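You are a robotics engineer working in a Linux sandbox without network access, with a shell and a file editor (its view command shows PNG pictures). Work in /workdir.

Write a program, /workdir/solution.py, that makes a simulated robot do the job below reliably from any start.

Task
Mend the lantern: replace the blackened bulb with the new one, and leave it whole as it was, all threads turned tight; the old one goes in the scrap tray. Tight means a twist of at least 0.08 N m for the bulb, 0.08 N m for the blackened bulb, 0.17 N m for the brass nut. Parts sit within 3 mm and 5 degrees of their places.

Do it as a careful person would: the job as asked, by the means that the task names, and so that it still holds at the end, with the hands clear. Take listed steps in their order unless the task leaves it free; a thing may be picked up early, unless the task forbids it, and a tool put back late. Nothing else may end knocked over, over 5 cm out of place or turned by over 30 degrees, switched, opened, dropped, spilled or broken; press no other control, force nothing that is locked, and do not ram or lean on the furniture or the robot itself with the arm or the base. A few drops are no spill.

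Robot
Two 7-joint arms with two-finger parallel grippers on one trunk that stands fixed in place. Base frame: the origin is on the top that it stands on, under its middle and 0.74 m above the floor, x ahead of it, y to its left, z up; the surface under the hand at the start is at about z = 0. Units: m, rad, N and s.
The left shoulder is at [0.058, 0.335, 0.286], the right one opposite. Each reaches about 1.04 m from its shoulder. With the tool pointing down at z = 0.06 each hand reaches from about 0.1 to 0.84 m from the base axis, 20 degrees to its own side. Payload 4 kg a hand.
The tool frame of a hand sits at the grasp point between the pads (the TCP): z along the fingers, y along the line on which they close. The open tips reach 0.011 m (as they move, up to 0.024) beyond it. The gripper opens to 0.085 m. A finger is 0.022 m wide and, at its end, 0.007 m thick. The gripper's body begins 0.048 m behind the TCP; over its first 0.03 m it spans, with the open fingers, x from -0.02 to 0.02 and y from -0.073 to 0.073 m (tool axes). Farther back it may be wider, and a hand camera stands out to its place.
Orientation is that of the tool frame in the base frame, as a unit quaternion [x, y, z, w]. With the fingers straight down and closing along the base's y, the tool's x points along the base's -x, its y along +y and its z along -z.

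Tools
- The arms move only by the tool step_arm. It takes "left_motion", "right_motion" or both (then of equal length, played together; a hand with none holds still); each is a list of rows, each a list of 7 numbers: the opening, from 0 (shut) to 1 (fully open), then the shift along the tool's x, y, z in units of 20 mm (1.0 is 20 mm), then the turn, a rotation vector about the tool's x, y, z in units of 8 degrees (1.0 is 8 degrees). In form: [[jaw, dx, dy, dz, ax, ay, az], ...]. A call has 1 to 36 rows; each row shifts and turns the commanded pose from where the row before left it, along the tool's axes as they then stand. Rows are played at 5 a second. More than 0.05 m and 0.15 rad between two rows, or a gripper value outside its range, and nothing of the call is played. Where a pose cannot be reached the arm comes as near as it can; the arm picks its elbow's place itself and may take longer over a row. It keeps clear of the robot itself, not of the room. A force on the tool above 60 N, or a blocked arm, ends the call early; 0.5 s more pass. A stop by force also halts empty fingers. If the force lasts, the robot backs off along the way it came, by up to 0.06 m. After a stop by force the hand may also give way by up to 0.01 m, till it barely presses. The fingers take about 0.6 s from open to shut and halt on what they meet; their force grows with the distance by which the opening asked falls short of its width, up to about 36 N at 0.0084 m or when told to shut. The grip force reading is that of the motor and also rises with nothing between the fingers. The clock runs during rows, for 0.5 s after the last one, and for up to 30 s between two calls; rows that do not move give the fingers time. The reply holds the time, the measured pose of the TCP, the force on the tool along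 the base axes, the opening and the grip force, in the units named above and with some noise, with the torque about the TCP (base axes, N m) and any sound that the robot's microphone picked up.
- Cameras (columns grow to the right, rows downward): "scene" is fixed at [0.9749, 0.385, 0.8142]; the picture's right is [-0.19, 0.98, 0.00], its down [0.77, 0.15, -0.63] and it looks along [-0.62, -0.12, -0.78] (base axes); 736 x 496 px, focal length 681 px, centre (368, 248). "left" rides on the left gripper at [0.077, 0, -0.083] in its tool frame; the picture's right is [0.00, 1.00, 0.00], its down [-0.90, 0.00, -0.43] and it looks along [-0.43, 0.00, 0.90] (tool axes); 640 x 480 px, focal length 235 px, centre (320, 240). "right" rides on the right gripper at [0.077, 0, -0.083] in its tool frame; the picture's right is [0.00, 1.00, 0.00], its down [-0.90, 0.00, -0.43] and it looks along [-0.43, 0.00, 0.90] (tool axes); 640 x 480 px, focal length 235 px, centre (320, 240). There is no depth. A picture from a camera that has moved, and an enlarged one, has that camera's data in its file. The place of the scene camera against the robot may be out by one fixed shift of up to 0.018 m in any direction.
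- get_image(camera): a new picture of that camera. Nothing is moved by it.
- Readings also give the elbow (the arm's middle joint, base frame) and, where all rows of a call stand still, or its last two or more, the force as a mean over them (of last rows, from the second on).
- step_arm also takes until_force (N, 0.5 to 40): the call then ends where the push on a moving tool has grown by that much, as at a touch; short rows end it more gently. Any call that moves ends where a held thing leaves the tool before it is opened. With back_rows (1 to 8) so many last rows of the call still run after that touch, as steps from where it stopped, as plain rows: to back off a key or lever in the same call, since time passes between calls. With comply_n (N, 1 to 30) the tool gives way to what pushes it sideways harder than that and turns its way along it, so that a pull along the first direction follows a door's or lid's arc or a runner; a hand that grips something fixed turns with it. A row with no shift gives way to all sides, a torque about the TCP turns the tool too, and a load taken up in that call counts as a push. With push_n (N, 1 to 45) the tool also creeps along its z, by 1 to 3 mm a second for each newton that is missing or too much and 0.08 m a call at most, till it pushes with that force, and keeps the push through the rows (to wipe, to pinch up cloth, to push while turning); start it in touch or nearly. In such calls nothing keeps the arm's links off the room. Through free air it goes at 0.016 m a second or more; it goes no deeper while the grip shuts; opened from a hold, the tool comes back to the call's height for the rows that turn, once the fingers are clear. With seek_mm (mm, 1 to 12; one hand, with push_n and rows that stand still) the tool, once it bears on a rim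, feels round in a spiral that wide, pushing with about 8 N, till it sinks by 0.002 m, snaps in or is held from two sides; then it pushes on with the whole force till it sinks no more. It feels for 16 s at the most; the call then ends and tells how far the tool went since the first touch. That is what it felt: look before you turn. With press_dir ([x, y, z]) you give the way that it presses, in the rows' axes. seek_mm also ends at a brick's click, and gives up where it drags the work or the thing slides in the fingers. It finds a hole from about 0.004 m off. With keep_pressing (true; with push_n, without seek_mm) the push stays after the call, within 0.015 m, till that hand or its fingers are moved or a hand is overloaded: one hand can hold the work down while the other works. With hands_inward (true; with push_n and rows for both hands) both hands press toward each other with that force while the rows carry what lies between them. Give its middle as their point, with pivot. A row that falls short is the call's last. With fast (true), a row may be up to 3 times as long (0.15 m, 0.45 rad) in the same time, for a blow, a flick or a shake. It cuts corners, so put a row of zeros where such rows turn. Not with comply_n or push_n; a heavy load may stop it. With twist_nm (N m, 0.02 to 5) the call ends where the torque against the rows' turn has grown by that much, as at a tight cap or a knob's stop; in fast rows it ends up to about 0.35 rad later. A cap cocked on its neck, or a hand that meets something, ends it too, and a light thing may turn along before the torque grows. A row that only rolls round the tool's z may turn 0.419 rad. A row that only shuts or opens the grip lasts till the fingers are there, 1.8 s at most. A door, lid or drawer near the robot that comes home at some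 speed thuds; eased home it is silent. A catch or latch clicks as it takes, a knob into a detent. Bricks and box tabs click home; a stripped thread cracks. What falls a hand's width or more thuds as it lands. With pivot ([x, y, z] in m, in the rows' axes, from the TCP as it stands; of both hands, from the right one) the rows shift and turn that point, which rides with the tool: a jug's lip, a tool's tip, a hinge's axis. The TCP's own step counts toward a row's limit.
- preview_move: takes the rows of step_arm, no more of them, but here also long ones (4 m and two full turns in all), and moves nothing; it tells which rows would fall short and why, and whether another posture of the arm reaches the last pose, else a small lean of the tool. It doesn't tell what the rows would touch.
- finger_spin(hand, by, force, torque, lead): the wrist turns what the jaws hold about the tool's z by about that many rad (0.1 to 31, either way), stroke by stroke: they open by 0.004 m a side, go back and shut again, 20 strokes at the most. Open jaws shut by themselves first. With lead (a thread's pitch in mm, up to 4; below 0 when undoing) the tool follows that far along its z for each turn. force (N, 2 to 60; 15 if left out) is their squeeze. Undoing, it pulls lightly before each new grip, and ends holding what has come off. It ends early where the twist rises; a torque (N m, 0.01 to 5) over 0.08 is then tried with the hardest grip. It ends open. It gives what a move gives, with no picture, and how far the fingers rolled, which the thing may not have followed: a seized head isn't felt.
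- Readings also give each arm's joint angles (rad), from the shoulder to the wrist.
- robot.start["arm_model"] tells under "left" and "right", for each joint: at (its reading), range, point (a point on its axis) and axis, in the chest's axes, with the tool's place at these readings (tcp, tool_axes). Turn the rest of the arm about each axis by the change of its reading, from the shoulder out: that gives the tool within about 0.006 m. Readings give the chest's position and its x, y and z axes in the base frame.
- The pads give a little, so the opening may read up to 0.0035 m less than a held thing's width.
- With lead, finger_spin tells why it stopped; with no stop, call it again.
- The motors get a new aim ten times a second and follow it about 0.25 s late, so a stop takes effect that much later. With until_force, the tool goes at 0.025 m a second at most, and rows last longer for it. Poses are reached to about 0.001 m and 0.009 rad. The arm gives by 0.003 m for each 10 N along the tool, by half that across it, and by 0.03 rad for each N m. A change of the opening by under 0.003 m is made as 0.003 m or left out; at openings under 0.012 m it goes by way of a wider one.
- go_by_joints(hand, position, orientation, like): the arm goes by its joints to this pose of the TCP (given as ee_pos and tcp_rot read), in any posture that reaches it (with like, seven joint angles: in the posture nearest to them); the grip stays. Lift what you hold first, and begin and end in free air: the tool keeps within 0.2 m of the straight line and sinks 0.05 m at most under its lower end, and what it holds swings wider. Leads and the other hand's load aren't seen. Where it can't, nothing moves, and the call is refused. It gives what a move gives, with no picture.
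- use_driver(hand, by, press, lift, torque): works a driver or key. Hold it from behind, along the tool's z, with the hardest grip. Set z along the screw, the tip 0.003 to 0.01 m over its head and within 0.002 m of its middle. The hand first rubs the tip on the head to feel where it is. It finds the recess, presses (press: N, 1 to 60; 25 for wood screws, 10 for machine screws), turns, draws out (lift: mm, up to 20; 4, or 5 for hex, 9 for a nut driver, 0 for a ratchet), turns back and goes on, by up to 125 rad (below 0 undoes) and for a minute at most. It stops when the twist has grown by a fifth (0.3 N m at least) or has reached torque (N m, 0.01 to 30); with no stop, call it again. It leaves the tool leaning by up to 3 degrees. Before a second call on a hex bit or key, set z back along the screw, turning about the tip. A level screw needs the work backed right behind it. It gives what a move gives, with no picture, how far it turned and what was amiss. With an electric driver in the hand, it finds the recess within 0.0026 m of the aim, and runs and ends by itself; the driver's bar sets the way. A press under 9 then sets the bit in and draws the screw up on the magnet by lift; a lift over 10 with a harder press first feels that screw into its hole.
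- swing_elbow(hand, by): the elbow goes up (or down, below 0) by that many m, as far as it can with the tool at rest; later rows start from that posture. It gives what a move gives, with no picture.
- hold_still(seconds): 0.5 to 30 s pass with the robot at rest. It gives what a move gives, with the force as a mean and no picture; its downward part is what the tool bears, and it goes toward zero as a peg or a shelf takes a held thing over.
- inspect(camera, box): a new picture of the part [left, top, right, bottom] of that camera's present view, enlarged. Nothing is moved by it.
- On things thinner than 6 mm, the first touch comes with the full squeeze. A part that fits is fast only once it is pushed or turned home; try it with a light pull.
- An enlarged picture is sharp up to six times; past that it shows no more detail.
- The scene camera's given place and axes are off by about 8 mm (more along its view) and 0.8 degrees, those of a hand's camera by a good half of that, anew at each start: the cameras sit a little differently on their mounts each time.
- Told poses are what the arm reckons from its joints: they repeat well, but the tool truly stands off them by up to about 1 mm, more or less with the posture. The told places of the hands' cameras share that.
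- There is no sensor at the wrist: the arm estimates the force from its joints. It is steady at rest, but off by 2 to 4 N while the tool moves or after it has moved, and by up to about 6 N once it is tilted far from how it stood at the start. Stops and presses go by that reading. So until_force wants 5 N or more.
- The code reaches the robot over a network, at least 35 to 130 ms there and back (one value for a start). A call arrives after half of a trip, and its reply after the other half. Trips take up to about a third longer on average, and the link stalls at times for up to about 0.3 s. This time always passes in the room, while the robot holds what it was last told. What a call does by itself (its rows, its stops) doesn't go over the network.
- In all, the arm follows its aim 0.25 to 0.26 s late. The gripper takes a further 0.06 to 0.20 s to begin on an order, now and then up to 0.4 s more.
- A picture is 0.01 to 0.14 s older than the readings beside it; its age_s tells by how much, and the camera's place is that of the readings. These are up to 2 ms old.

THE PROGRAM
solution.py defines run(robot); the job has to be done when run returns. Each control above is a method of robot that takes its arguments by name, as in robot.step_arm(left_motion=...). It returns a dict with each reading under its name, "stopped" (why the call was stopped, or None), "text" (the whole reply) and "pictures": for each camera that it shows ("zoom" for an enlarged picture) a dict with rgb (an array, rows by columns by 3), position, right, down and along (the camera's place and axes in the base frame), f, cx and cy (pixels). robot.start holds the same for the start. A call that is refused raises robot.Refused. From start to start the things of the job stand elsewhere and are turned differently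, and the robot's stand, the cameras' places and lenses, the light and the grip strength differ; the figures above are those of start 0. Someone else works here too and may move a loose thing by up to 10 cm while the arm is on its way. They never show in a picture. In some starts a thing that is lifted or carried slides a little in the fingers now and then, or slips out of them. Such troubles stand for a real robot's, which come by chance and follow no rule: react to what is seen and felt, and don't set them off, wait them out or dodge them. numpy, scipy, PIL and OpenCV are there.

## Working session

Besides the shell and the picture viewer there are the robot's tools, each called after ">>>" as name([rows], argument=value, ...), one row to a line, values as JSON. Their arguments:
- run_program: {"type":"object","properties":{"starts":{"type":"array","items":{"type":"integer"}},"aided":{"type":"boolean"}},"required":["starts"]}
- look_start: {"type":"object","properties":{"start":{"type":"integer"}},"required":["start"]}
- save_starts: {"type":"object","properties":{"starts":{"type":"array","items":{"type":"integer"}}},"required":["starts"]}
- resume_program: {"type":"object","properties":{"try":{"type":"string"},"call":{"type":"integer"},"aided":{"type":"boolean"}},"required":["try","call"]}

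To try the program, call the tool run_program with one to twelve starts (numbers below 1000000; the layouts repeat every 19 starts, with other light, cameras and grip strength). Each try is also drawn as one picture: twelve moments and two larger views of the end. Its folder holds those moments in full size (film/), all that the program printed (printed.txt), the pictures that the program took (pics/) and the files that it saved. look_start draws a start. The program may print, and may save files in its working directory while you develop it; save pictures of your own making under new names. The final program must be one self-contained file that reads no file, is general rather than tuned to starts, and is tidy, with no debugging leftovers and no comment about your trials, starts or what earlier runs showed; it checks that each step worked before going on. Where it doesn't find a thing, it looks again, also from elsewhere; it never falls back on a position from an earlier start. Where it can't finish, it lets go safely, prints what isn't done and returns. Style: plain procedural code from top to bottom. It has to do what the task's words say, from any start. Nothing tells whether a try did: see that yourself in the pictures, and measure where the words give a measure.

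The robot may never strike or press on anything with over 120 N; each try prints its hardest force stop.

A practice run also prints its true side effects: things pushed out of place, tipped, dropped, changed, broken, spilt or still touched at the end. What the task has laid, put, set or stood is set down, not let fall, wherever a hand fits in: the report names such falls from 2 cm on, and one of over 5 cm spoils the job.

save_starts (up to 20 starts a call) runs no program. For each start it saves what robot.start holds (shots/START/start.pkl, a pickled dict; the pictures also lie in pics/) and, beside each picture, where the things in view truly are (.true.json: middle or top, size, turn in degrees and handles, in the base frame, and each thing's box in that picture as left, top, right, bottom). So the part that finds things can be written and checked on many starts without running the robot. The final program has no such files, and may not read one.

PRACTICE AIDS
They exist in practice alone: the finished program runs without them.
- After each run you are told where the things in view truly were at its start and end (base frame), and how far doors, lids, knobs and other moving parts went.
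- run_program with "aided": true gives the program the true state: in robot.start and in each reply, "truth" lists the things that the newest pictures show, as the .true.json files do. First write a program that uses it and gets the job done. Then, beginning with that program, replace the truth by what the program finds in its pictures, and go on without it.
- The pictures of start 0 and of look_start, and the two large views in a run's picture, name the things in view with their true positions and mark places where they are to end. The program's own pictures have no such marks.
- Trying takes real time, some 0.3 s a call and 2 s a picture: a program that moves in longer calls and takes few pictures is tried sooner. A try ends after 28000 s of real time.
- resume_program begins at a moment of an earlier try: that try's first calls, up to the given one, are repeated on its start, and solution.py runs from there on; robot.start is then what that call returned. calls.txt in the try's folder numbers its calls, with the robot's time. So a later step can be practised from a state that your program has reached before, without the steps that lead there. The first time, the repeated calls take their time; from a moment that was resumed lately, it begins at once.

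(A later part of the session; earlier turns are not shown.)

View /tmp/m0.png

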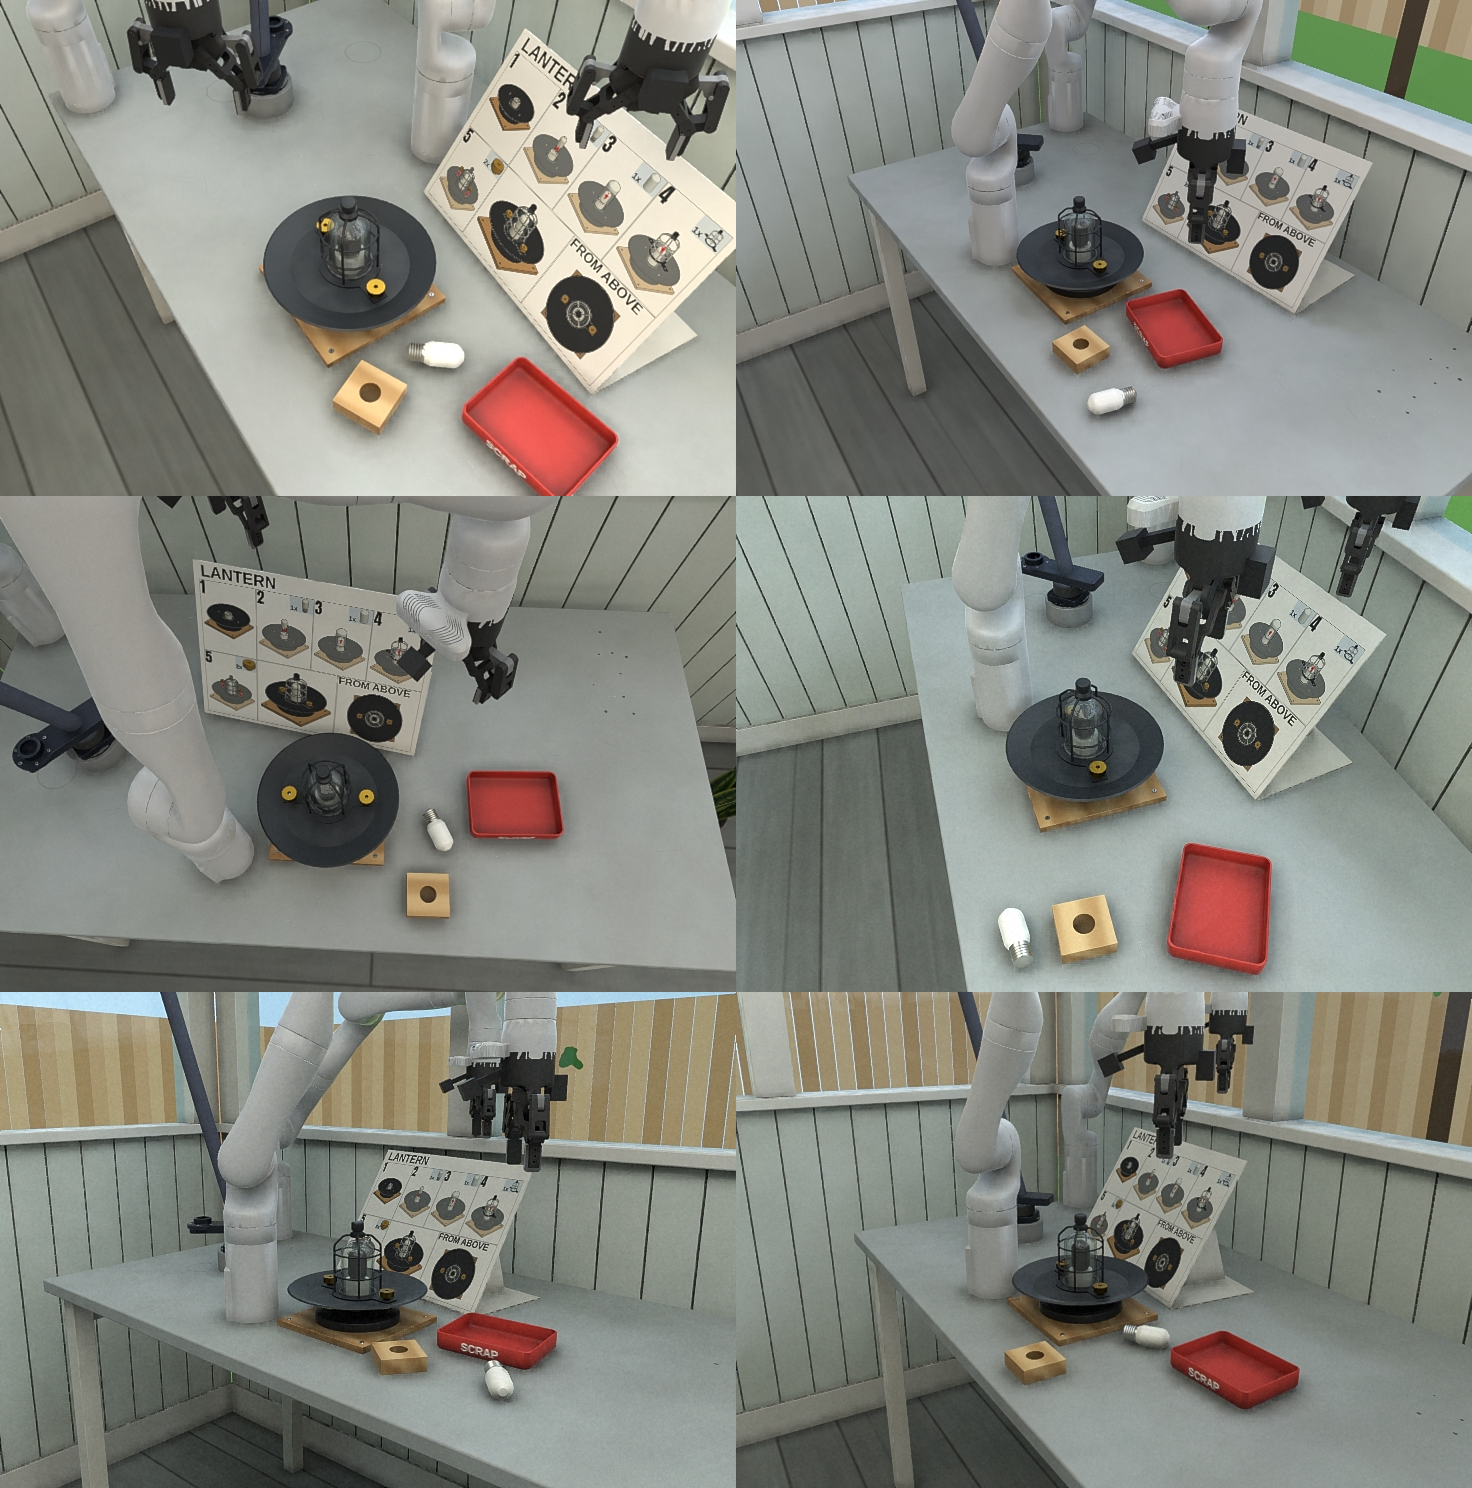

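View /tmp/m1.png

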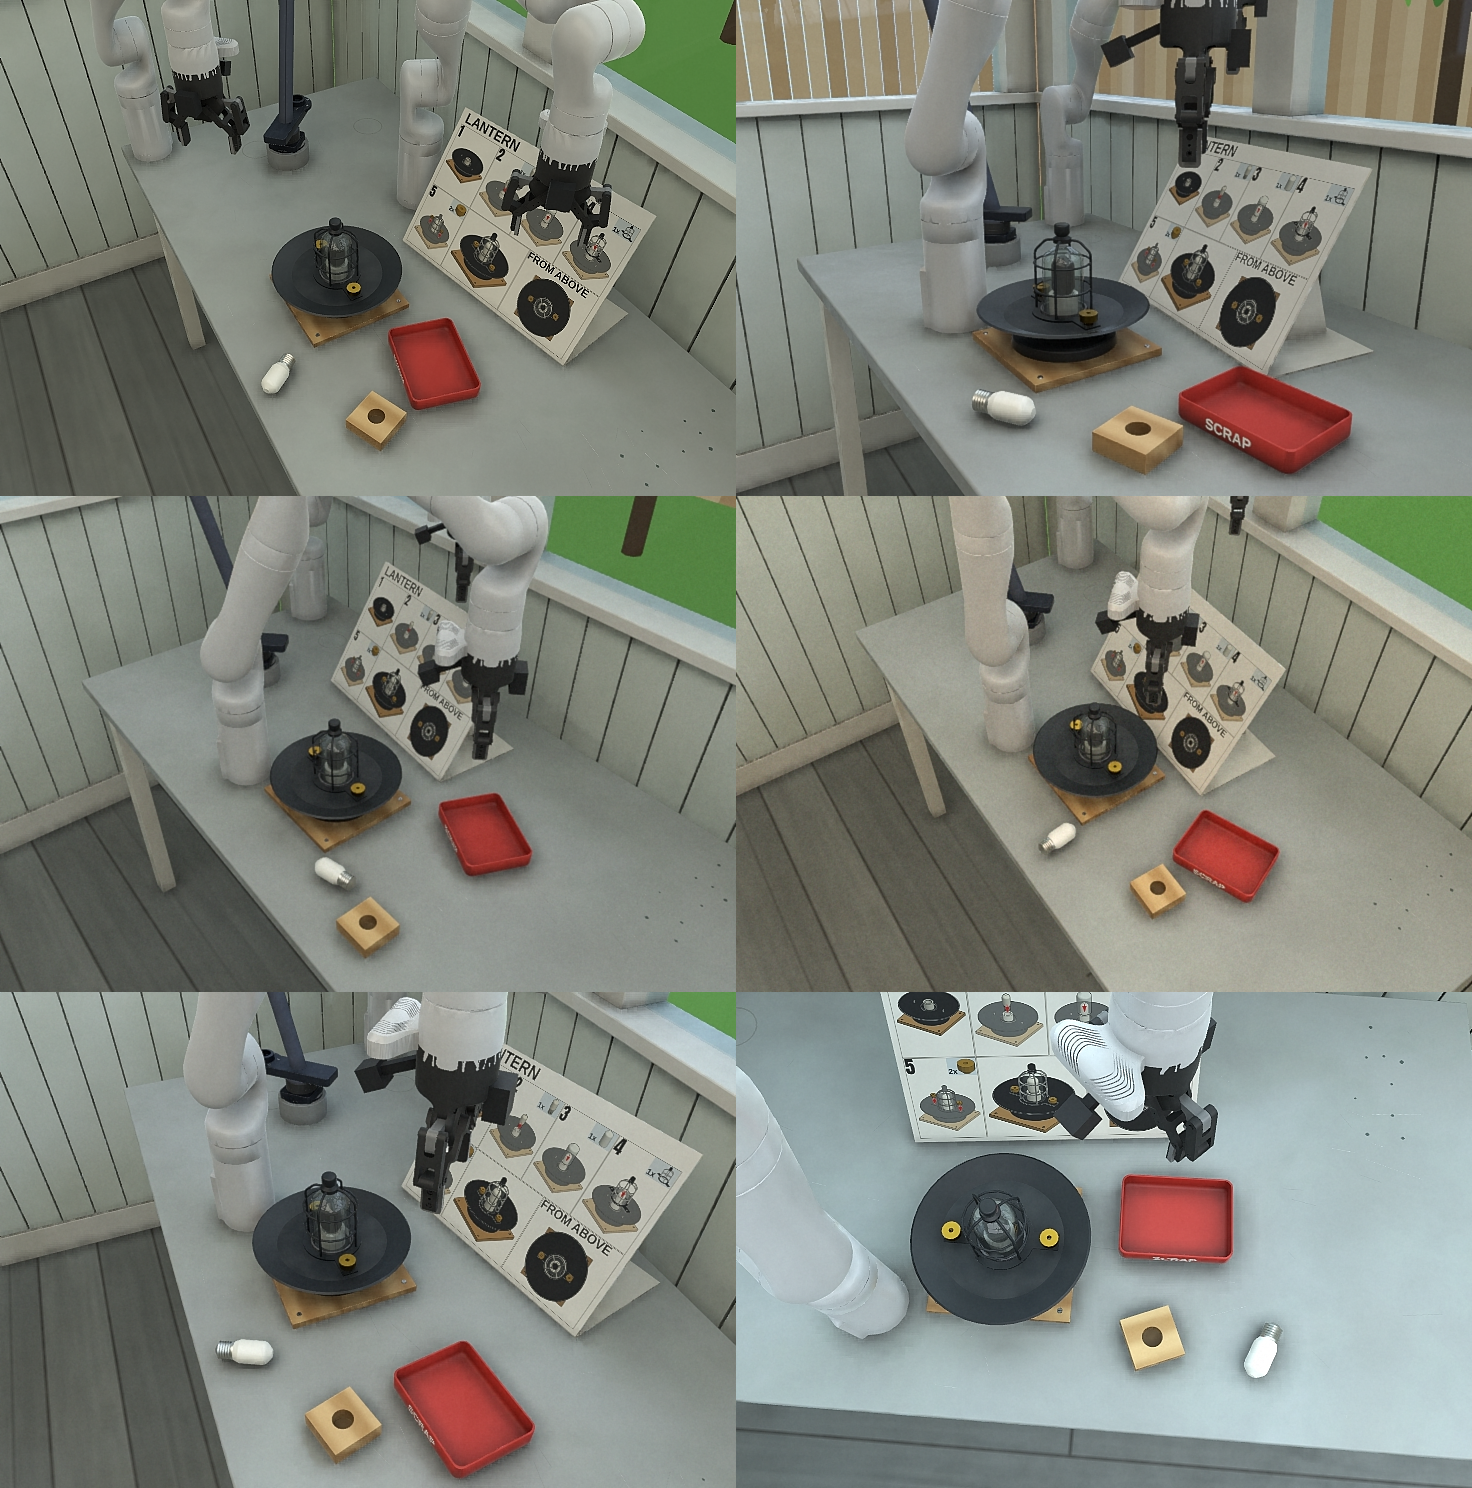

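View /tmp/m2.png

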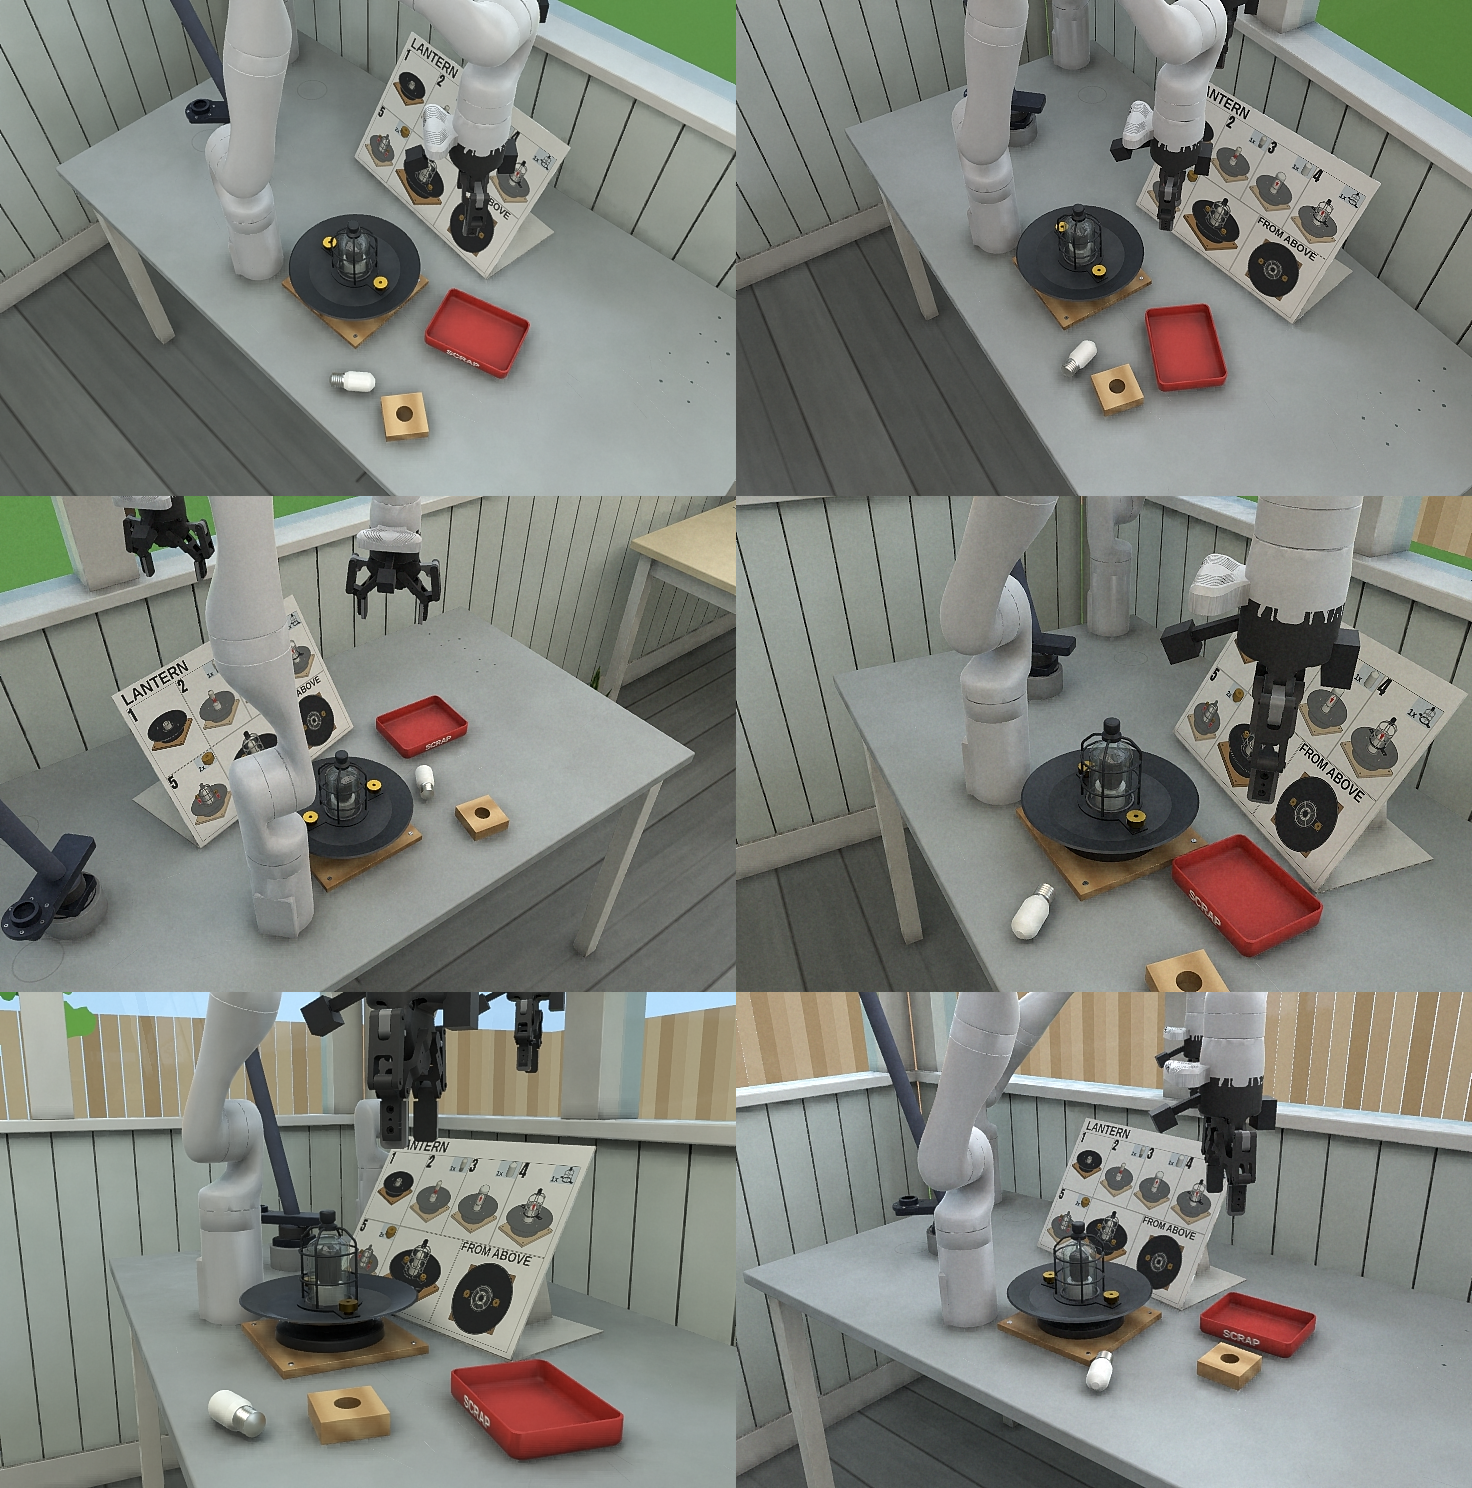

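```bash
cd /workdir; mkdir -p dev; cat > dev/kin.py <<'E'
import numpy as np, pickle
from scipy.spatial.transform import Rotation as Rot
def load(s): return pickle.load(open(f'/workdir/shots/{s}/start.pkl','rb'))
class Arm:
    def __init__(s,st,hand):
        m=st['arm_model'][hand]
        s.at=np.array(m['at']); s.rng=np.array(m['range']); s.pt=np.array(m['point'])+np.array(st['chest position']); s.ax=np.array(m['axis']); s.ax/=np.linalg.norm(s.ax,axis=1)[:,None]
        s.tcp=np.array(m['tcp'])+np.array(st['chest position']); s.R=np.array(m['tool_axes']).T
    def fk(s,q):
        R=np.eye(3); t=np.zeros(3); P=[];A=[]
        for i in range(7):
            P.append(R@s.pt[i]+t); A.append(R@s.ax[i])
            Ri=Rot.from_rotvec(s.ax[i]*(q[i]-s.at[i])).as_matrix()
            t=R@(s.pt[i]-Ri@s.pt[i])+t; R=R@Ri
        return R@s.tcp+t,R@s.R,np.array(P),np.array(A)
    def ik(s,p,Rt,q0,n=80):
        q=np.array(q0,float)
        for k in range(n):
            t,R,P,A=s.fk(q)
            e=np.r_[p-t,0.3*Rot.from_matrix(Rt@R.T).as_rotvec()]
            if np.linalg.norm(e)<2e-5: break
            J=np.vstack([np.cross(A,t-P).T,0.3*A.T])
            free=np.ones(7,bool)
            for _ in range(3):
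                Jf=J*free
                d=Jf.T@np.linalg.solve(Jf@Jf.T+1e-4*np.eye(6),e)
                bad=((q+d<s.rng[:,0])&(q<=s.rng[:,0]+1e-6))|((q+d>s.rng[:,1])&(q>=s.rng[:,1]-1e-6))
                if not bad.any(): break
                free&=~bad
            d*=min(1,0.4/np.abs(d).max())
            q=np.clip(q+d,s.rng[:,0],s.rng[:,1])
        return q,np.linalg.norm(e)
def down(yaw):
    return Rot.from_euler('z',yaw).as_matrix()@np.diag([-1.,1,-1])
E
cat > /tmp/a.py <<'E'
import sys; sys.path.insert(0,'/workdir/dev')
from kin import *
np.set_printoptions(precision=3,suppress=True,linewidth=150)
for s in [0,1,2,6,14]:
    st=load(s)
    for h in ['left','right']:
        m=st['arm_model'][h]; print(s,h,m['point'][0],m['point'][1],m['at'],m['axis'][0],m['axis'][6])
st=load(1)
rng=np.random.default_rng(0)
for h in ['right','left']:
    a=Arm(st,h)
    for name,p in [('near',[.201,-.342,.068]),('far',[.294,-.436,.068]),('c.11',[.247,-.389,.11]),('c.12',[.247,-.389,.12]),('c.13',[.247,-.389,.13]),('c.175',[.247,-.389,.175]),('c.3',[.247,-.389,.3])]:
        best=[]
        for k in range(25):
            q0=a.at+rng.normal(0,.6 if k else 0,7); q0=np.clip(q0,a.rng[:,0],a.rng[:,1])
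            q,e=a.ik(np.array(p),down(0),q0)
            best.append((round(e,4),k,q))
        best.sort(key=lambda x:x[:2])
        print(h,name,best[0],sum(b[0]<1e-4 for b in best))
E
python3 /tmp/a.py
```

```text
0 left [0.06, 0.33, -0.1283] [0.0584, 0.3351, 0.0] [-0.2981, 0.18448, 0.40631, 1.60745, -0.07383, 1.36537, -2.42828] [0.0, 0.0, -1.0] [-0.0004, 0.0, -1.0]
0 right [0.06, -0.33, -0.1283] [0.0643, -0.3333, 0.0] [0.91351, 0.48136, 0.00628, 1.23569, -0.00297, 1.42401, 2.23455] [0.0, 0.0, 1.0] [-0.0002, -0.0004, 1.0]
1 left [0.06, 0.33, -0.1283] [0.0636, 0.334, 0.0] [0.7285, 0.56636, -0.00471, 0.84683, 0.00576, 1.73049, 2.40646] [0.0, 0.0, -1.0] [0.0006, 0.0037, -1.0]
1 right [0.06, -0.33, -0.1283] [0.0584, -0.3351, 0.0] [-0.29548, 0.47717, 0.50876, 1.31266, -0.22759, 1.41092, -2.34939] [0.0, 0.0, 1.0] [0.002, -0.0006, 1.0]
2 left [0.06, 0.33, -0.1283] [0.0643, 0.3332, 0.0] [0.9231, 0.477, 0.02077, 1.03777, -0.0089, 1.62752, 2.23542] [0.0, 0.0, -1.0] [0.0002, 0.0008, -1.0]
2 right [0.06, -0.33, -0.1283] [0.0625, -0.3348, 0.0] [0.48398, 0.25831, 1.10602, 1.50849, -0.22794, 1.51529, -2.52165] [0.0, 0.0, 1.0] [0.0004, 0.003, 1.0]
6 left [0.06, 0.33, -0.1283] [0.0584, 0.3351, 0.0] [-0.30404, 0.42935, 0.47682, 1.37514, -0.19565, 1.38317, -2.36195] [0.0, 0.0, -1.0] [0.0004, 0.0003, -1.0]
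6 right [0.06, -0.33, -0.1283] [0.064, -0.3336, 0.0] [0.84055, 0.40212, 0.00681, 1.38056, -0.00297, 1.35839, 2.30837] [0.0, 0.0, 1.0] [-0.0001, -0.0004, 1.0]
14 left [0.06, 0.33, -0.1283] [0.0637, 0.3339, 0.0] [0.75241, 0.61837, -0.04608, 0.78453, 0.02426, 1.73433, 2.35619] [0.0, 0.0, -1.0] [0.0013, -0.0053, -1.0]
14 right [0.06, -0.33, -0.1283] [0.0633, -0.3343, 0.0] [0.64996, 0.17575, 1.1849, 1.59471, -0.16232, 1.48074, -2.59635] [0.0, 0.0, 1.0] [0.0002, 0.0012, 1.0]
right near (np.float64(0.0503), 1, array([-2.287, -0.847, -1.506,  2.531, -0.934,  1.045, -1.65 ])) 0
right far (np.float64(0.0), 0, array([-0.168,  0.392,  0.334,  2.445, -0.376,  0.347, -2.307])) 25
right c.11 (np.float64(0.0), 9, array([-2.548, -0.307, -1.93 ,  2.526, -0.547,  0.575, -2.067])) 1
right c.12 (np.float64(0.0), 0, array([-0.301,  0.104,  0.013,  2.531, -0.003,  0.507, -2.825])) 23
right c.13 (np.float64(0.0), 0, array([ 0.095,  0.063,  0.435,  2.523, -0.049,  0.562, -2.761])) 23
right c.175 (np.float64(0.0), 0, array([ 0.117, -0.082,  0.404,  2.427,  0.045,  0.791, -2.888])) 25
right c.3 (np.float64(0.0), 0, array([ 0.137, -0.284,  0.319,  2.104,  0.091,  1.309, -2.995])) 25
left near (np.float64(0.0), 0, array([ 1.349,  1.147, -0.043,  0.687,  0.041,  1.308,  1.764])) 25
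left far (np.float64(0.0494), 0, array([ 1.313,  1.45 ,  2.255,  0.035, -2.25 ,  1.595,  1.857])) 0
left c.11 (np.float64(0.0137), 1, array([ 1.35 ,  1.376,  1.745,  0.035, -1.739,  1.739,  1.827])) 0
left c.12 (np.float64(0.0151), 2, array([ 1.348,  1.36 ,  1.607,  0.035, -1.599,  1.746,  1.829])) 0
left c.13 (np.float64(0.0164), 1, array([ 1.351,  1.35 ,  1.791,  0.035, -1.783,  1.76 ,  1.826])) 0
left c.175 (np.float64(0.0238), 9, array([ 1.354,  1.295,  2.037,  0.035, -2.028,  1.805,  1.82 ])) 0
left c.3 (np.float64(0.054), 0, array([ 1.358,  1.14 ,  2.312,  0.035, -2.298,  1.899,  1.813])) 0
```

```bash
cd /workdir; cat > dev/lib0.py <<'E'
import time
import numpy as np, cv2
from scipy.spatial.transform import Rotation as Rot
np.set_printoptions(precision=4,suppress=True,linewidth=160)
S={}
def down(yaw): return Rot.from_euler('z',yaw).as_matrix()@np.diag([-1.,1,-1])
def pose(h): return np.array(S['r'][h+'_ee_pos']),Rot.from_quat(S['r'][h+'_tcp_rot']).as_matrix()
def note(r,tag='',h=None):
    S['r']=r
    for h in ([h] if h else ['left','right']):
        print(tag,h,'t',r['clock'],'p',r[h+'_ee_pos'],'yaw %.1f tilt %.2f'%(np.degrees(np.arctan2(-pose(h)[1][1,0],-pose(h)[1][0,0])),np.degrees(np.arccos(-pose(h)[1][2,2]))),'F',r[h+'_force'],'M',r[h+'_moment'],'w',r[h+'_gripper_width'],r[h+'_finger_force'],'q',r[h+'_joint angles'],'stop',r['stopped'],list(r.get('pictures',{})))
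    return r
def rows_to(h,p1,R1,jaw,step=0.04,turn=0.14,p0=None,R0=None):
    if p0 is None: p0,R0=pose(h)
    rv=Rot.from_matrix(R0.T@R1).as_rotvec()
    n=int(max(1,np.ceil(np.linalg.norm(p1-p0)/step),np.ceil(np.linalg.norm(rv)/turn)))
    rows=[];R=R0
    for i in range(n):
        rows.append([jaw,*(R.T@(p1-p0)/n/0.02),*(rv/n/np.radians(8))]); R=R@Rot.from_rotvec(rv/n).as_matrix()
    return [[float(x) for x in r] for r in rows]
def move(h,p,R=None,jaw=None,step=0.04,turn=0.14,tag='move',**k):
    if R is None: R=pose(h)[1]
    if jaw is None: jaw=S[h]
    S[h]=jaw
    rows=rows_to(h,np.array(p,float),R,jaw,step,turn)
    for i in range(0,len(rows),36):
        r=note(S['robot'].step_arm(**{h+'_motion':rows[i:i+36]},**k),tag,h)
        if r['stopped']: break
    return r
def proj(c,P):
    d=np.asarray(P,float)-c['position']; z=d@c['along']
    return np.stack([c['cx']+c['f']*(d@c['right'])/z,c['cy']+c['f']*(d@c['down'])/z],-1)
def zoom(cam,P,half):
    c=S['robot'].get_image(camera=cam)['pictures'][cam]
    u,v=proj(c,P); H,W=c['rgb'].shape[:2]; a=half*W/H
    box=[int(max(0,u-a)),int(max(0,v-half)),int(min(W,u+a)),int(min(H,v+half))]
    z=S['robot'].inspect(camera=cam,box=box)
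    print('zoom',box,{k:(v if k!='rgb' else v.shape) for k,v in z['pictures']['zoom'].items()})
    return z['pictures']['zoom']
def begin(robot):
    S['robot']=robot; S['left']=S['right']=1.0; note(robot.start,'start')
def truth(name,r=None):
    t=(r or S['robot'].start)['truth']
    return [x for x in t if x['name']==name]
E
cat > /tmp/e1.py <<'E'
def run(robot):
    begin(robot)
    print(robot.start['truth'])
    L=np.array([0.389,0.247,0.1])
    zoom('scene',L,60)
    zoom('scene',[0.278,0.534,0.133],190)
    t=time.time()
    r=move('right',[0.389,0.2,0.30],down(np.radians(45)))
    print(time.time()-t); print(r['text'])
    r=move('right',[0.389,0.247,0.23],down(np.radians(45)))
    zoom('right',L,80)
    r=move('right',[0.389,0.247,0.23],down(np.radians(90)))
    zoom('right',L,80)
    r=move('right',[0.389,0.247,0.23],down(np.radians(135)))
    zoom('right',L,80)
    zoom('right',[0.342, 0.201, 0.067],40)
    print(robot.preview_move(right_motion=[[1,0,0,5,0,0,0]])['text'])
E
cat dev/lib0.py /tmp/e1.py > solution.py
```

```text
(no output)
```

>>> run_program(starts=[0], aided=true)

```text
start 0: the program ran to its end; ended at 9 s after 17 calls; force stops 0; side effects: none; picture: runs/002_start0/film.png
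truly, at the start (base frame, m): glass globe middle [0.389, 0.247, 0.103], turned 45.0 degrees; wire cage middle [0.389, 0.247, 0.12], turned 45.0 degrees; bulb middle [0.488, 0.386, 0.016], turned 7.0 degrees; brass nut middle [0.342, 0.201, 0.067], turned 45.0 degrees; brass nut middle [0.436, 0.294, 0.067], turned 45.0 degrees; blackened bulb middle [0.389, 0.247, 0.098], turned 45.0 degrees; scrap tray top [0.567, 0.527, 0.004], turned -126.0 degrees; leaflet middle [0.278, 0.534, 0.133], turned 40.0 degrees; scrap tray middle [0.567, 0.527, 0.015], turned 54.0 degrees; bulb block middle [0.565, 0.313, 0.012], turned 70.0 degrees
truly, at the end (base frame, m): glass globe middle [0.389, 0.247, 0.103], turned 45.0 degrees; wire cage middle [0.389, 0.247, 0.12], turned 45.0 degrees; bulb middle [0.488, 0.386, 0.016], turned 7.0 degrees; brass nut middle [0.342, 0.201, 0.067], turned 45.0 degrees; brass nut middle [0.436, 0.294, 0.067], turned 45.0 degrees; blackened bulb middle [0.389, 0.247, 0.098], turned 45.0 degrees; scrap tray top [0.567, 0.527, 0.004], turned -126.0 degrees; leaflet middle [0.278, 0.534, 0.133], turned 40.0 degrees; bulb block middle [0.565, 0.313, 0.012], turned 70.0 degrees; scrap tray middle [0.567, 0.527, 0.015], turned 54.0 degrees
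op None []
3.367926597595215
clock: 2.6
left_ee_pos: [0.371, 0.5553, 0.3247]
left_tcp_rot: [0.0, 1.0, 0.0, 0.0]
left_force: [0.0, 0.2, 0.0]
left_moment: [-0.01, 0.04, 0.02]
left_gripper_width: 0.0851
left_finger_force: 0.0
left_joint angles: [-0.298, 0.185, 0.407, 1.607, -0.073, 1.365, -2.428]
left_elbow: [0.1339, 0.359, 0.6991]
right_ee_pos: [0.3891, 0.2, 0.2992]
right_tcp_rot: [-0.384, 0.924, -0.002, 0.002]
right_force: [-0.4, -0.2, 0.0]
right_moment: [0.15, -0.27, -0.04]
right_gripper_width: 0.0851
right_finger_force: 0.1
right_joint angles: [0.969, 0.843, -0.164, 0.602, 0.129, 1.703, 2.866]
right_elbow: [0.242, -0.0752, 0.567]
right joints allow a turn about the tool's z of: [6.283, -0.175]
chest position: [0.0001, 0.0001, 0.2856]
chest axes: [[1.0, 0.0, 0.0], [0.0, 1.0, 0.0], [0.0, 0.0, 1.0]]
move right t 3.9 p [0.3885, 0.2467, 0.2306] yaw 45.0 tilt 0.11 F [-2.2, -0.2, -0.2] M [0.11, -0.44, 0.03] w 0.0851 0.1 q [1.014, 0.993, -0.164, 0.511, 0.138, 1.644, 2.833] stop None []
zoom [213, 137, 426, 297] {'position': array([0.3344, 0.1924, 0.3131]), 'right': array([-0.7069,  0.7074,  0.0007]), 'down': array([0.6389, 0.6381, 0.4295]), 'along': array([ 0.3034,  0.3042, -0.9031]), 'f': 703.7, 'cx': 321.5, 'cy': 309.0, 'age_s': 0.048, 'rgb': (480, 640, 3)}
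move right t 7.1 p [0.3898, 0.2454, 0.2296] yaw 74.3 tilt 0.41 F [-2.1, 0.1, 0.8] M [-0.12, -0.48, -0.02] w 0.0851 0.1 q [0.843, 1.258, -1.763, 0.503, 1.576, 1.934, 3.063] stop None []
zoom [213, 138, 427, 298] {'position': array([0.3694, 0.1713, 0.3123]), 'right': array([-0.9629,  0.2697,  0.0053]), 'down': array([0.2457, 0.8684, 0.4306]), 'along': array([ 0.1116,  0.416 , -0.9025]), 'f': 701.5, 'cx': 320.0, 'cy': 305.8, 'age_s': 0.021, 'rgb': (480, 640, 3)}
move right t 8.4 p [0.3895, 0.2455, 0.2298] yaw 74.7 tilt 0.26 F [-0.5, 0.0, 0.7] M [-0.01, -0.17, 0.02] w 0.0851 0.0 q [0.843, 1.262, -1.78, 0.504, 1.593, 1.939, 3.07] stop None []
zoom [213, 137, 426, 297] {'position': array([0.37  , 0.1714, 0.3118]), 'right': array([-0.9653,  0.2613,  0.0054]), 'down': array([0.2379, 0.8702, 0.4314]), 'along': array([ 0.1081,  0.4177, -0.9022]), 'f': 703.7, 'cx': 321.5, 'cy': 309.0, 'age_s': 0.017, 'rgb': (480, 640, 3)}
zoom [300, 111, 407, 191] {'position': array([0.37  , 0.1714, 0.3119]), 'right': array([-0.9653,  0.2613,  0.0054]), 'down': array([0.2379, 0.8702, 0.4314]), 'along': array([ 0.1081,  0.4177, -0.9022]), 'f': 1403.1, 'cx': 119.6, 'cy': 772.3, 'age_s': 0.041, 'rgb': (480, 640, 3)}
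every row is in reach
```

```bash
cd /workdir; ls runs runs/002_start0 runs/002_start0/*/; cat runs/002_start0/calls.txt; head -c 2500 runs/002_start0/printed.txt
```

```text
runs:
002_start0

runs/002_start0:
calls.txt
film
film.png
pics
printed.txt
solution.py

runs/002_start0/film/:
00_0s.png
01_0s.png
02_0s.png
03_0s.png
04_0s.png
05_0s.png
06_0s.png
07_7s.png
08_7s.png
09_7s.png
10_9s.png
11_9s.png

runs/002_start0/pics/:
000_left.json
000_left.png
000_right.json
000_right.png
000_scene.json
000_scene.png
001_scene.json
001_scene.png
002_zoom.json
002_zoom.png
003_scene.json
003_scene.png
004_zoom.json
004_zoom.png
007_right.json
007_right.png
008_zoom.json
008_zoom.png
011_right.json
011_right.png
012_zoom.json
012_zoom.png
014_right.json
014_right.png
015_zoom.json
015_zoom.png
016_right.json
016_right.png
017_zoom.json
017_zoom.png
1 0.1 s get_image
2 0.3 s inspect
3 0.5 s get_image
4 0.6 s inspect
5 2.6 s step_arm
6 3.9 s step_arm
7 4.0 s get_image
8 4.2 s inspect
9 7.1 s step_arm
10 7.2 s get_image
11 7.4 s inspect
12 8.4 s step_arm
13 8.6 s get_image
14 8.7 s inspect
15 8.9 s get_image
16 9.0 s inspect
17 9.2 s preview_move
start left t 0.0 p [0.3711, 0.5553, 0.3247] yaw -0.0 tilt 0.00 F [0.0, 0.0, 0.1] M [0.01, 0.03, 0.02] w 0.0851 0.0 q [-0.298, 0.185, 0.407, 1.607, -0.073, 1.365, -2.428] stop None ['scene', 'right', 'left']
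start right t 0.0 p [0.3696, 0.0704, 0.3035] yaw -0.0 tilt 0.00 F [-0.2, 0.0, -0.3] M [0.03, -0.03, -0.01] w 0.0851 0.1 q [0.913, 0.482, 0.007, 1.236, -0.003, 1.424, 2.234] stop None ['scene', 'right', 'left']
[{'name': 'glass globe', 'centre': [0.389, 0.247, 0.103], 'size': [0.058, 0.058, 0.094], 'yaw': 45.0, 'tilt': 0, 'foot_top_z': [0.056, 0.15]}, {'name': 'wire cage', 'centre': [0.389, 0.247, 0.12], 'size': [0.156, 0.09, 0.128], 'yaw': 45.0, 'tilt': 0, 'foot_top_z': [0.056, 0.184]}, {'name': 'bulb', 'centre': [0.488, 0.386, 0.016], 'size': [0.033, 0.033, 0.079], 'yaw': 7.0, 'tilt': 91, 'foot_top_z': [-0.007, 0.04]}, {'name': 'brass nut', 'centre': [0.342, 0.201, 0.067], 'size': [0.025, 0.024, 0.016], 'yaw': 45.0, 'tilt': 0, 'foot_top_z': [0.059, 0.075]}, {'name': 'brass nut', 'centre': [0.436, 0.294, 0.067], 'size': [0.025, 0.024, 0.016], 'yaw': 45.0, 'tilt': 0, 'foot_top_z': [0.059, 0.075]}, {'name': 'blackened bulb', 'centre': [0.389, 0.247, 0.098], 'size': [0.033, 0.033, 0.079], 'yaw': 45.0, 'tilt': 0, 'foot_top_z': [0.058, 0.137]}, {'name': 'scrap tray', 'top': [0.567, 0.527, 0.004], 'size': [0.148, 0.108], 'yaw': -126.0}, {'name': 'leaflet', 'centre': [0.278, 0.534, 0.133], 'size': [0.42, 0.193, 0.265], 'yaw': 40.0, 'tilt': 0, 'foot_top_z': [0.0, 0.265]}, {'name': 'scrap tray', 'centre': [0.567, 0.527, 0.015], 'size': [0.16, 0.12, 0.03], 'yaw': 54.0, 'tilt': 0, 'foot_top_z': [0.0, 0.03]}, {'name': 'bulb block', 'centre': [0.565, 0.313, 0.012], 'size': [0.07, 0.07, 0.024], 'yaw': 70.0, 'tilt': 0, 'foot_top_z': [0.0, 0.024]}]
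zoom [260, 172, 438, 292] {'position': array([0.9749, 0.385 , 0.8142]), 'right': array([-0.1891,  0.982 ,  0.    ]), 'down': array([ 0.7652,  0.1474, -0.6267]), 'along': array([-0.6154, -0.1185, -0.7793]), 'f': 2816.3, 'cx': 446.5, 'cy': 314.1, 'age_s': 0.044, 'rgb': (496, 736, 3)}
zoom [287, 0, 736, 376] {'position': array([0.9749, 0.385 , 0.8142]), 'right': array([-0.1891,  0.982 ,  0.    ]), 'down': array([ 0.7652,  0.1474, -0.6267]), 'along': array([-0.6154, -0.1185, -0.7793]), 'f': 898.8, 'cx': 250.6, 'cy': 327.1, 'age_s': 0.021, 'rgb': (496, 736, 3)}
move right t 2.6 p [0.3891, 0.2, 0.2992] yaw 45.1 tilt 0.32 F [-0.4, -0.2, 0.0] M [0.15, -0.27, -0.04] w 0.0851 0.1 q [0.969, 0.843, -0.164, 0.602, 0.129, 1.703, 2.866] st
```

View /workdir/runs/002_start0/pics/002_zoom.png

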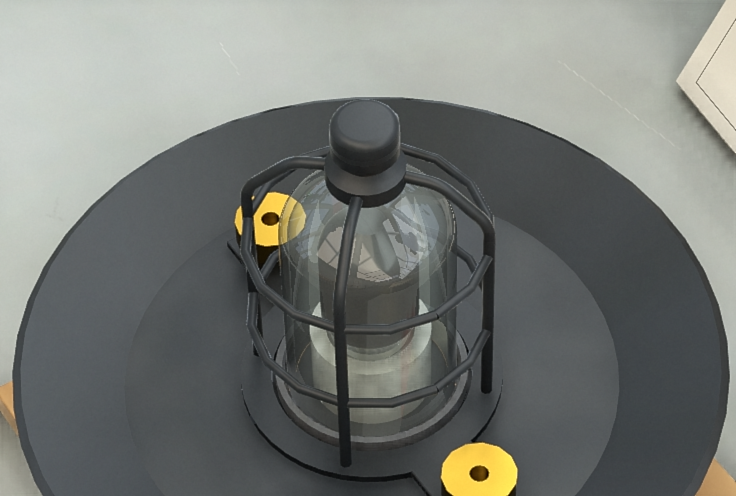

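View /workdir/runs/002_start0/pics/004_zoom.png

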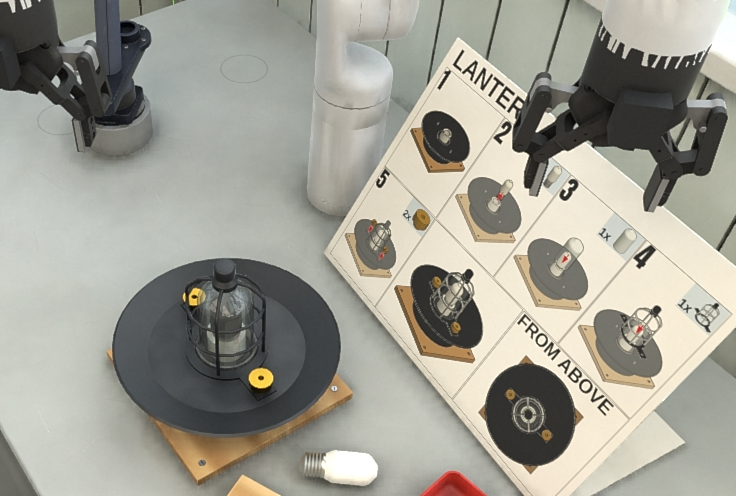

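View /workdir/runs/002_start0/pics/012_zoom.png

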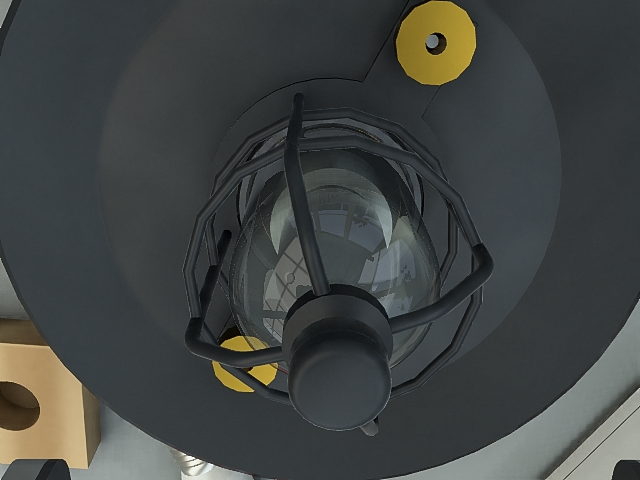

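View /workdir/runs/002_start0/pics/017_zoom.png

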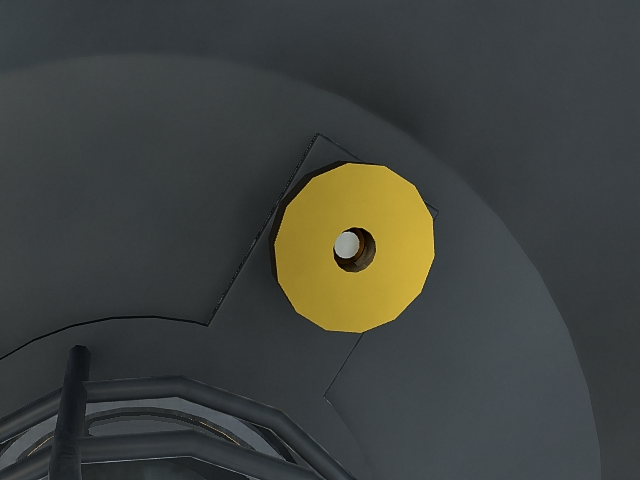

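```bash
cd /workdir; cat > /tmp/e1.py <<'E'
import pickle
def run(robot):
    begin(robot)
    c=robot.start['pictures']['scene']
    a=np.arctan2(-c['along'][1],-c['along'][0])
    P=np.array([0.45,-0.68,0.25])
    out=[]
    for k,(yaw,jaw) in enumerate([(a+np.pi/2,1),(a+np.pi/2,0.3),(a+np.pi,0.3),(a+np.pi,0.4),(a+np.pi,0.75),(a+np.pi,1),(a+np.pi,0)]):
        move('right',P,down(yaw),jaw)
        r=note(robot.hold_still(seconds=1),'hold','right')
        z=zoom('scene',P+[0,0,0.1],200)
        out.append((pose('right'),z,r['right_gripper_width']))
        z=robot.get_image(camera='right')
    pickle.dump(out,open('grip.pkl','wb'))
    zoom('scene',[0.247,-0.389,0.1],80)
    zoom('scene',truth('bulb')[0]['centre'],42)
E
cat dev/lib0.py /tmp/e1.py > solution.py
```

```text
(no output)
```

>>> run_program(starts=[16], aided=true)

```text
start 16: the program ran to its end; ended at 24 s after 39 calls; force stops 0; side effects: none; picture: runs/003_start16/film.png
truly, at the start (base frame, m): glass globe middle [0.247, -0.389, 0.103], turned -45.0 degrees; wire cage middle [0.247, -0.389, 0.12], turned -45.0 degrees; bulb middle [0.26, -0.656, 0.016], turned -124.0 degrees; brass nut middle [0.201, -0.342, 0.067], turned -45.0 degrees; brass nut middle [0.294, -0.436, 0.067], turned -45.0 degrees; blackened bulb middle [0.247, -0.389, 0.098], turned -45.0 degrees; scrap tray top [0.538, -0.536, 0.004], turned 126.0 degrees; bulb block middle [0.364, -0.611, 0.012], turned -54.0 degrees; scrap tray middle [0.538, -0.536, 0.015], turned -54.0 degrees; leaflet middle [0.374, -0.194, 0.133], turned -34.0 degrees
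truly, at the end (base frame, m): glass globe middle [0.247, -0.389, 0.103], turned -45.0 degrees; wire cage middle [0.247, -0.389, 0.12], turned -45.0 degrees; bulb middle [0.26, -0.656, 0.016], turned -124.0 degrees; brass nut middle [0.201, -0.342, 0.067], turned -45.0 degrees; brass nut middle [0.294, -0.436, 0.067], turned -45.0 degrees; blackened bulb middle [0.247, -0.389, 0.098], turned -45.0 degrees; scrap tray top [0.538, -0.536, 0.004], turned 126.0 degrees; bulb block middle [0.364, -0.611, 0.012], turned -54.0 degrees; scrap tray middle [0.538, -0.536, 0.015], turned -54.0 degrees; leaflet middle [0.374, -0.194, 0.133], turned -34.0 degrees
.4494, -0.6794, 0.2503] yaw 109.8 tilt 0.23 F [0.1, 0.5, 0.2] M [0.09, 0.13, -0.05] w 0.0645 0.2 q [-0.796, 0.559, -0.108, 1.285, 0.059, 1.306, -0.538] stop None []
hold right t 16.8 p [0.4494, -0.6794, 0.2503] yaw 109.8 tilt 0.11 F [0.1, 0.5, 0.2] M [0.1, 0.13, -0.05] w 0.0645 0.1 q [-0.796, 0.559, -0.108, 1.285, 0.059, 1.306, -0.538] stop None []
zoom [100, 0, 694, 276] {'position': array([ 0.6198, -1.2091,  0.3275]), 'right': array([0.9385, 0.3452, 0.    ]), 'down': array([ 0.0709, -0.1926, -0.9787]), 'along': array([-0.3379,  0.9185, -0.2053]), 'f': 844.3, 'cx': 332.1, 'cy': 307.3, 'age_s': 0.017, 'rgb': (496, 736, 3)}
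move right t 18.3 p [0.4497, -0.6804, 0.2501] yaw 110.3 tilt 0.23 F [0.7, -0.2, 0.4] M [0.33, 0.11, -0.09] w 0.0853 0.2 q [-0.798, 0.562, -0.11, 1.281, 0.061, 1.307, -0.529] stop None []
hold right t 19.9 p [0.4497, -0.6804, 0.2502] yaw 110.3 tilt 0.23 F [0.7, -0.2, 0.4] M [0.33, 0.12, -0.09] w 0.0853 0.1 q [-0.798, 0.56, -0.11, 1.281, 0.061, 1.307, -0.529] stop None []
zoom [100, 0, 694, 276] {'position': array([ 0.6198, -1.2091,  0.3275]), 'right': array([0.9385, 0.3452, 0.    ]), 'down': array([ 0.0709, -0.1926, -0.9787]), 'along': array([-0.3379,  0.9185, -0.2053]), 'f': 844.3, 'cx': 332.1, 'cy': 307.3, 'age_s': 0.016, 'rgb': (496, 736, 3)}
move right t 21.4 p [0.4506, -0.6798, 0.2495] yaw 110.4 tilt 0.58 F [1.2, 1.9, 0.3] M [-0.17, 0.09, 0.02] w 0.0 27.1 q [-0.799, 0.553, -0.11, 1.297, 0.058, 1.286, -0.529] stop None []
hold right t 22.9 p [0.4506, -0.6798, 0.2496] yaw 110.4 tilt 0.58 F [1.2, 1.7, 0.4] M [-0.15, 0.09, 0.02] w 0.0 27.1 q [-0.799, 0.553, -0.11, 1.297, 0.058, 1.286, -0.529] stop None []
zoom [100, 0, 694, 276] {'position': array([ 0.6198, -1.2091,  0.3275]), 'right': array([0.9385, 0.3452, 0.    ]), 'down': array([ 0.0709, -0.1926, -0.9787]), 'along': array([-0.3379,  0.9185, -0.2053]), 'f': 844.3, 'cx': 332.1, 'cy': 307.3, 'age_s': 0.039, 'rgb': (496, 736, 3)}
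zoom [200, 196, 437, 356] {'position': array([ 0.6198, -1.2091,  0.3275]), 'right': array([0.9385, 0.3452, 0.    ]), 'down': array([ 0.0709, -0.1926, -0.9787]), 'along': array([-0.3379,  0.9185, -0.2053]), 'f': 2112.3, 'cx': 521.5, 'cy': 161.2, 'age_s': 0.043, 'rgb': (496, 736, 3)}
zoom [161, 375, 286, 459] {'position': array([ 0.6198, -1.2091,  0.3275]), 'right': array([0.9385, 0.3452, 0.    ]), 'down': array([ 0.0709, -0.1926, -0.9787]), 'along': array([-0.3379,  0.9185, -0.2053]), 'f': 4011.9, 'cx': 1218.8, 'cy': -747.1, 'age_s': 0.017, 'rgb': (496, 736, 3)}
```

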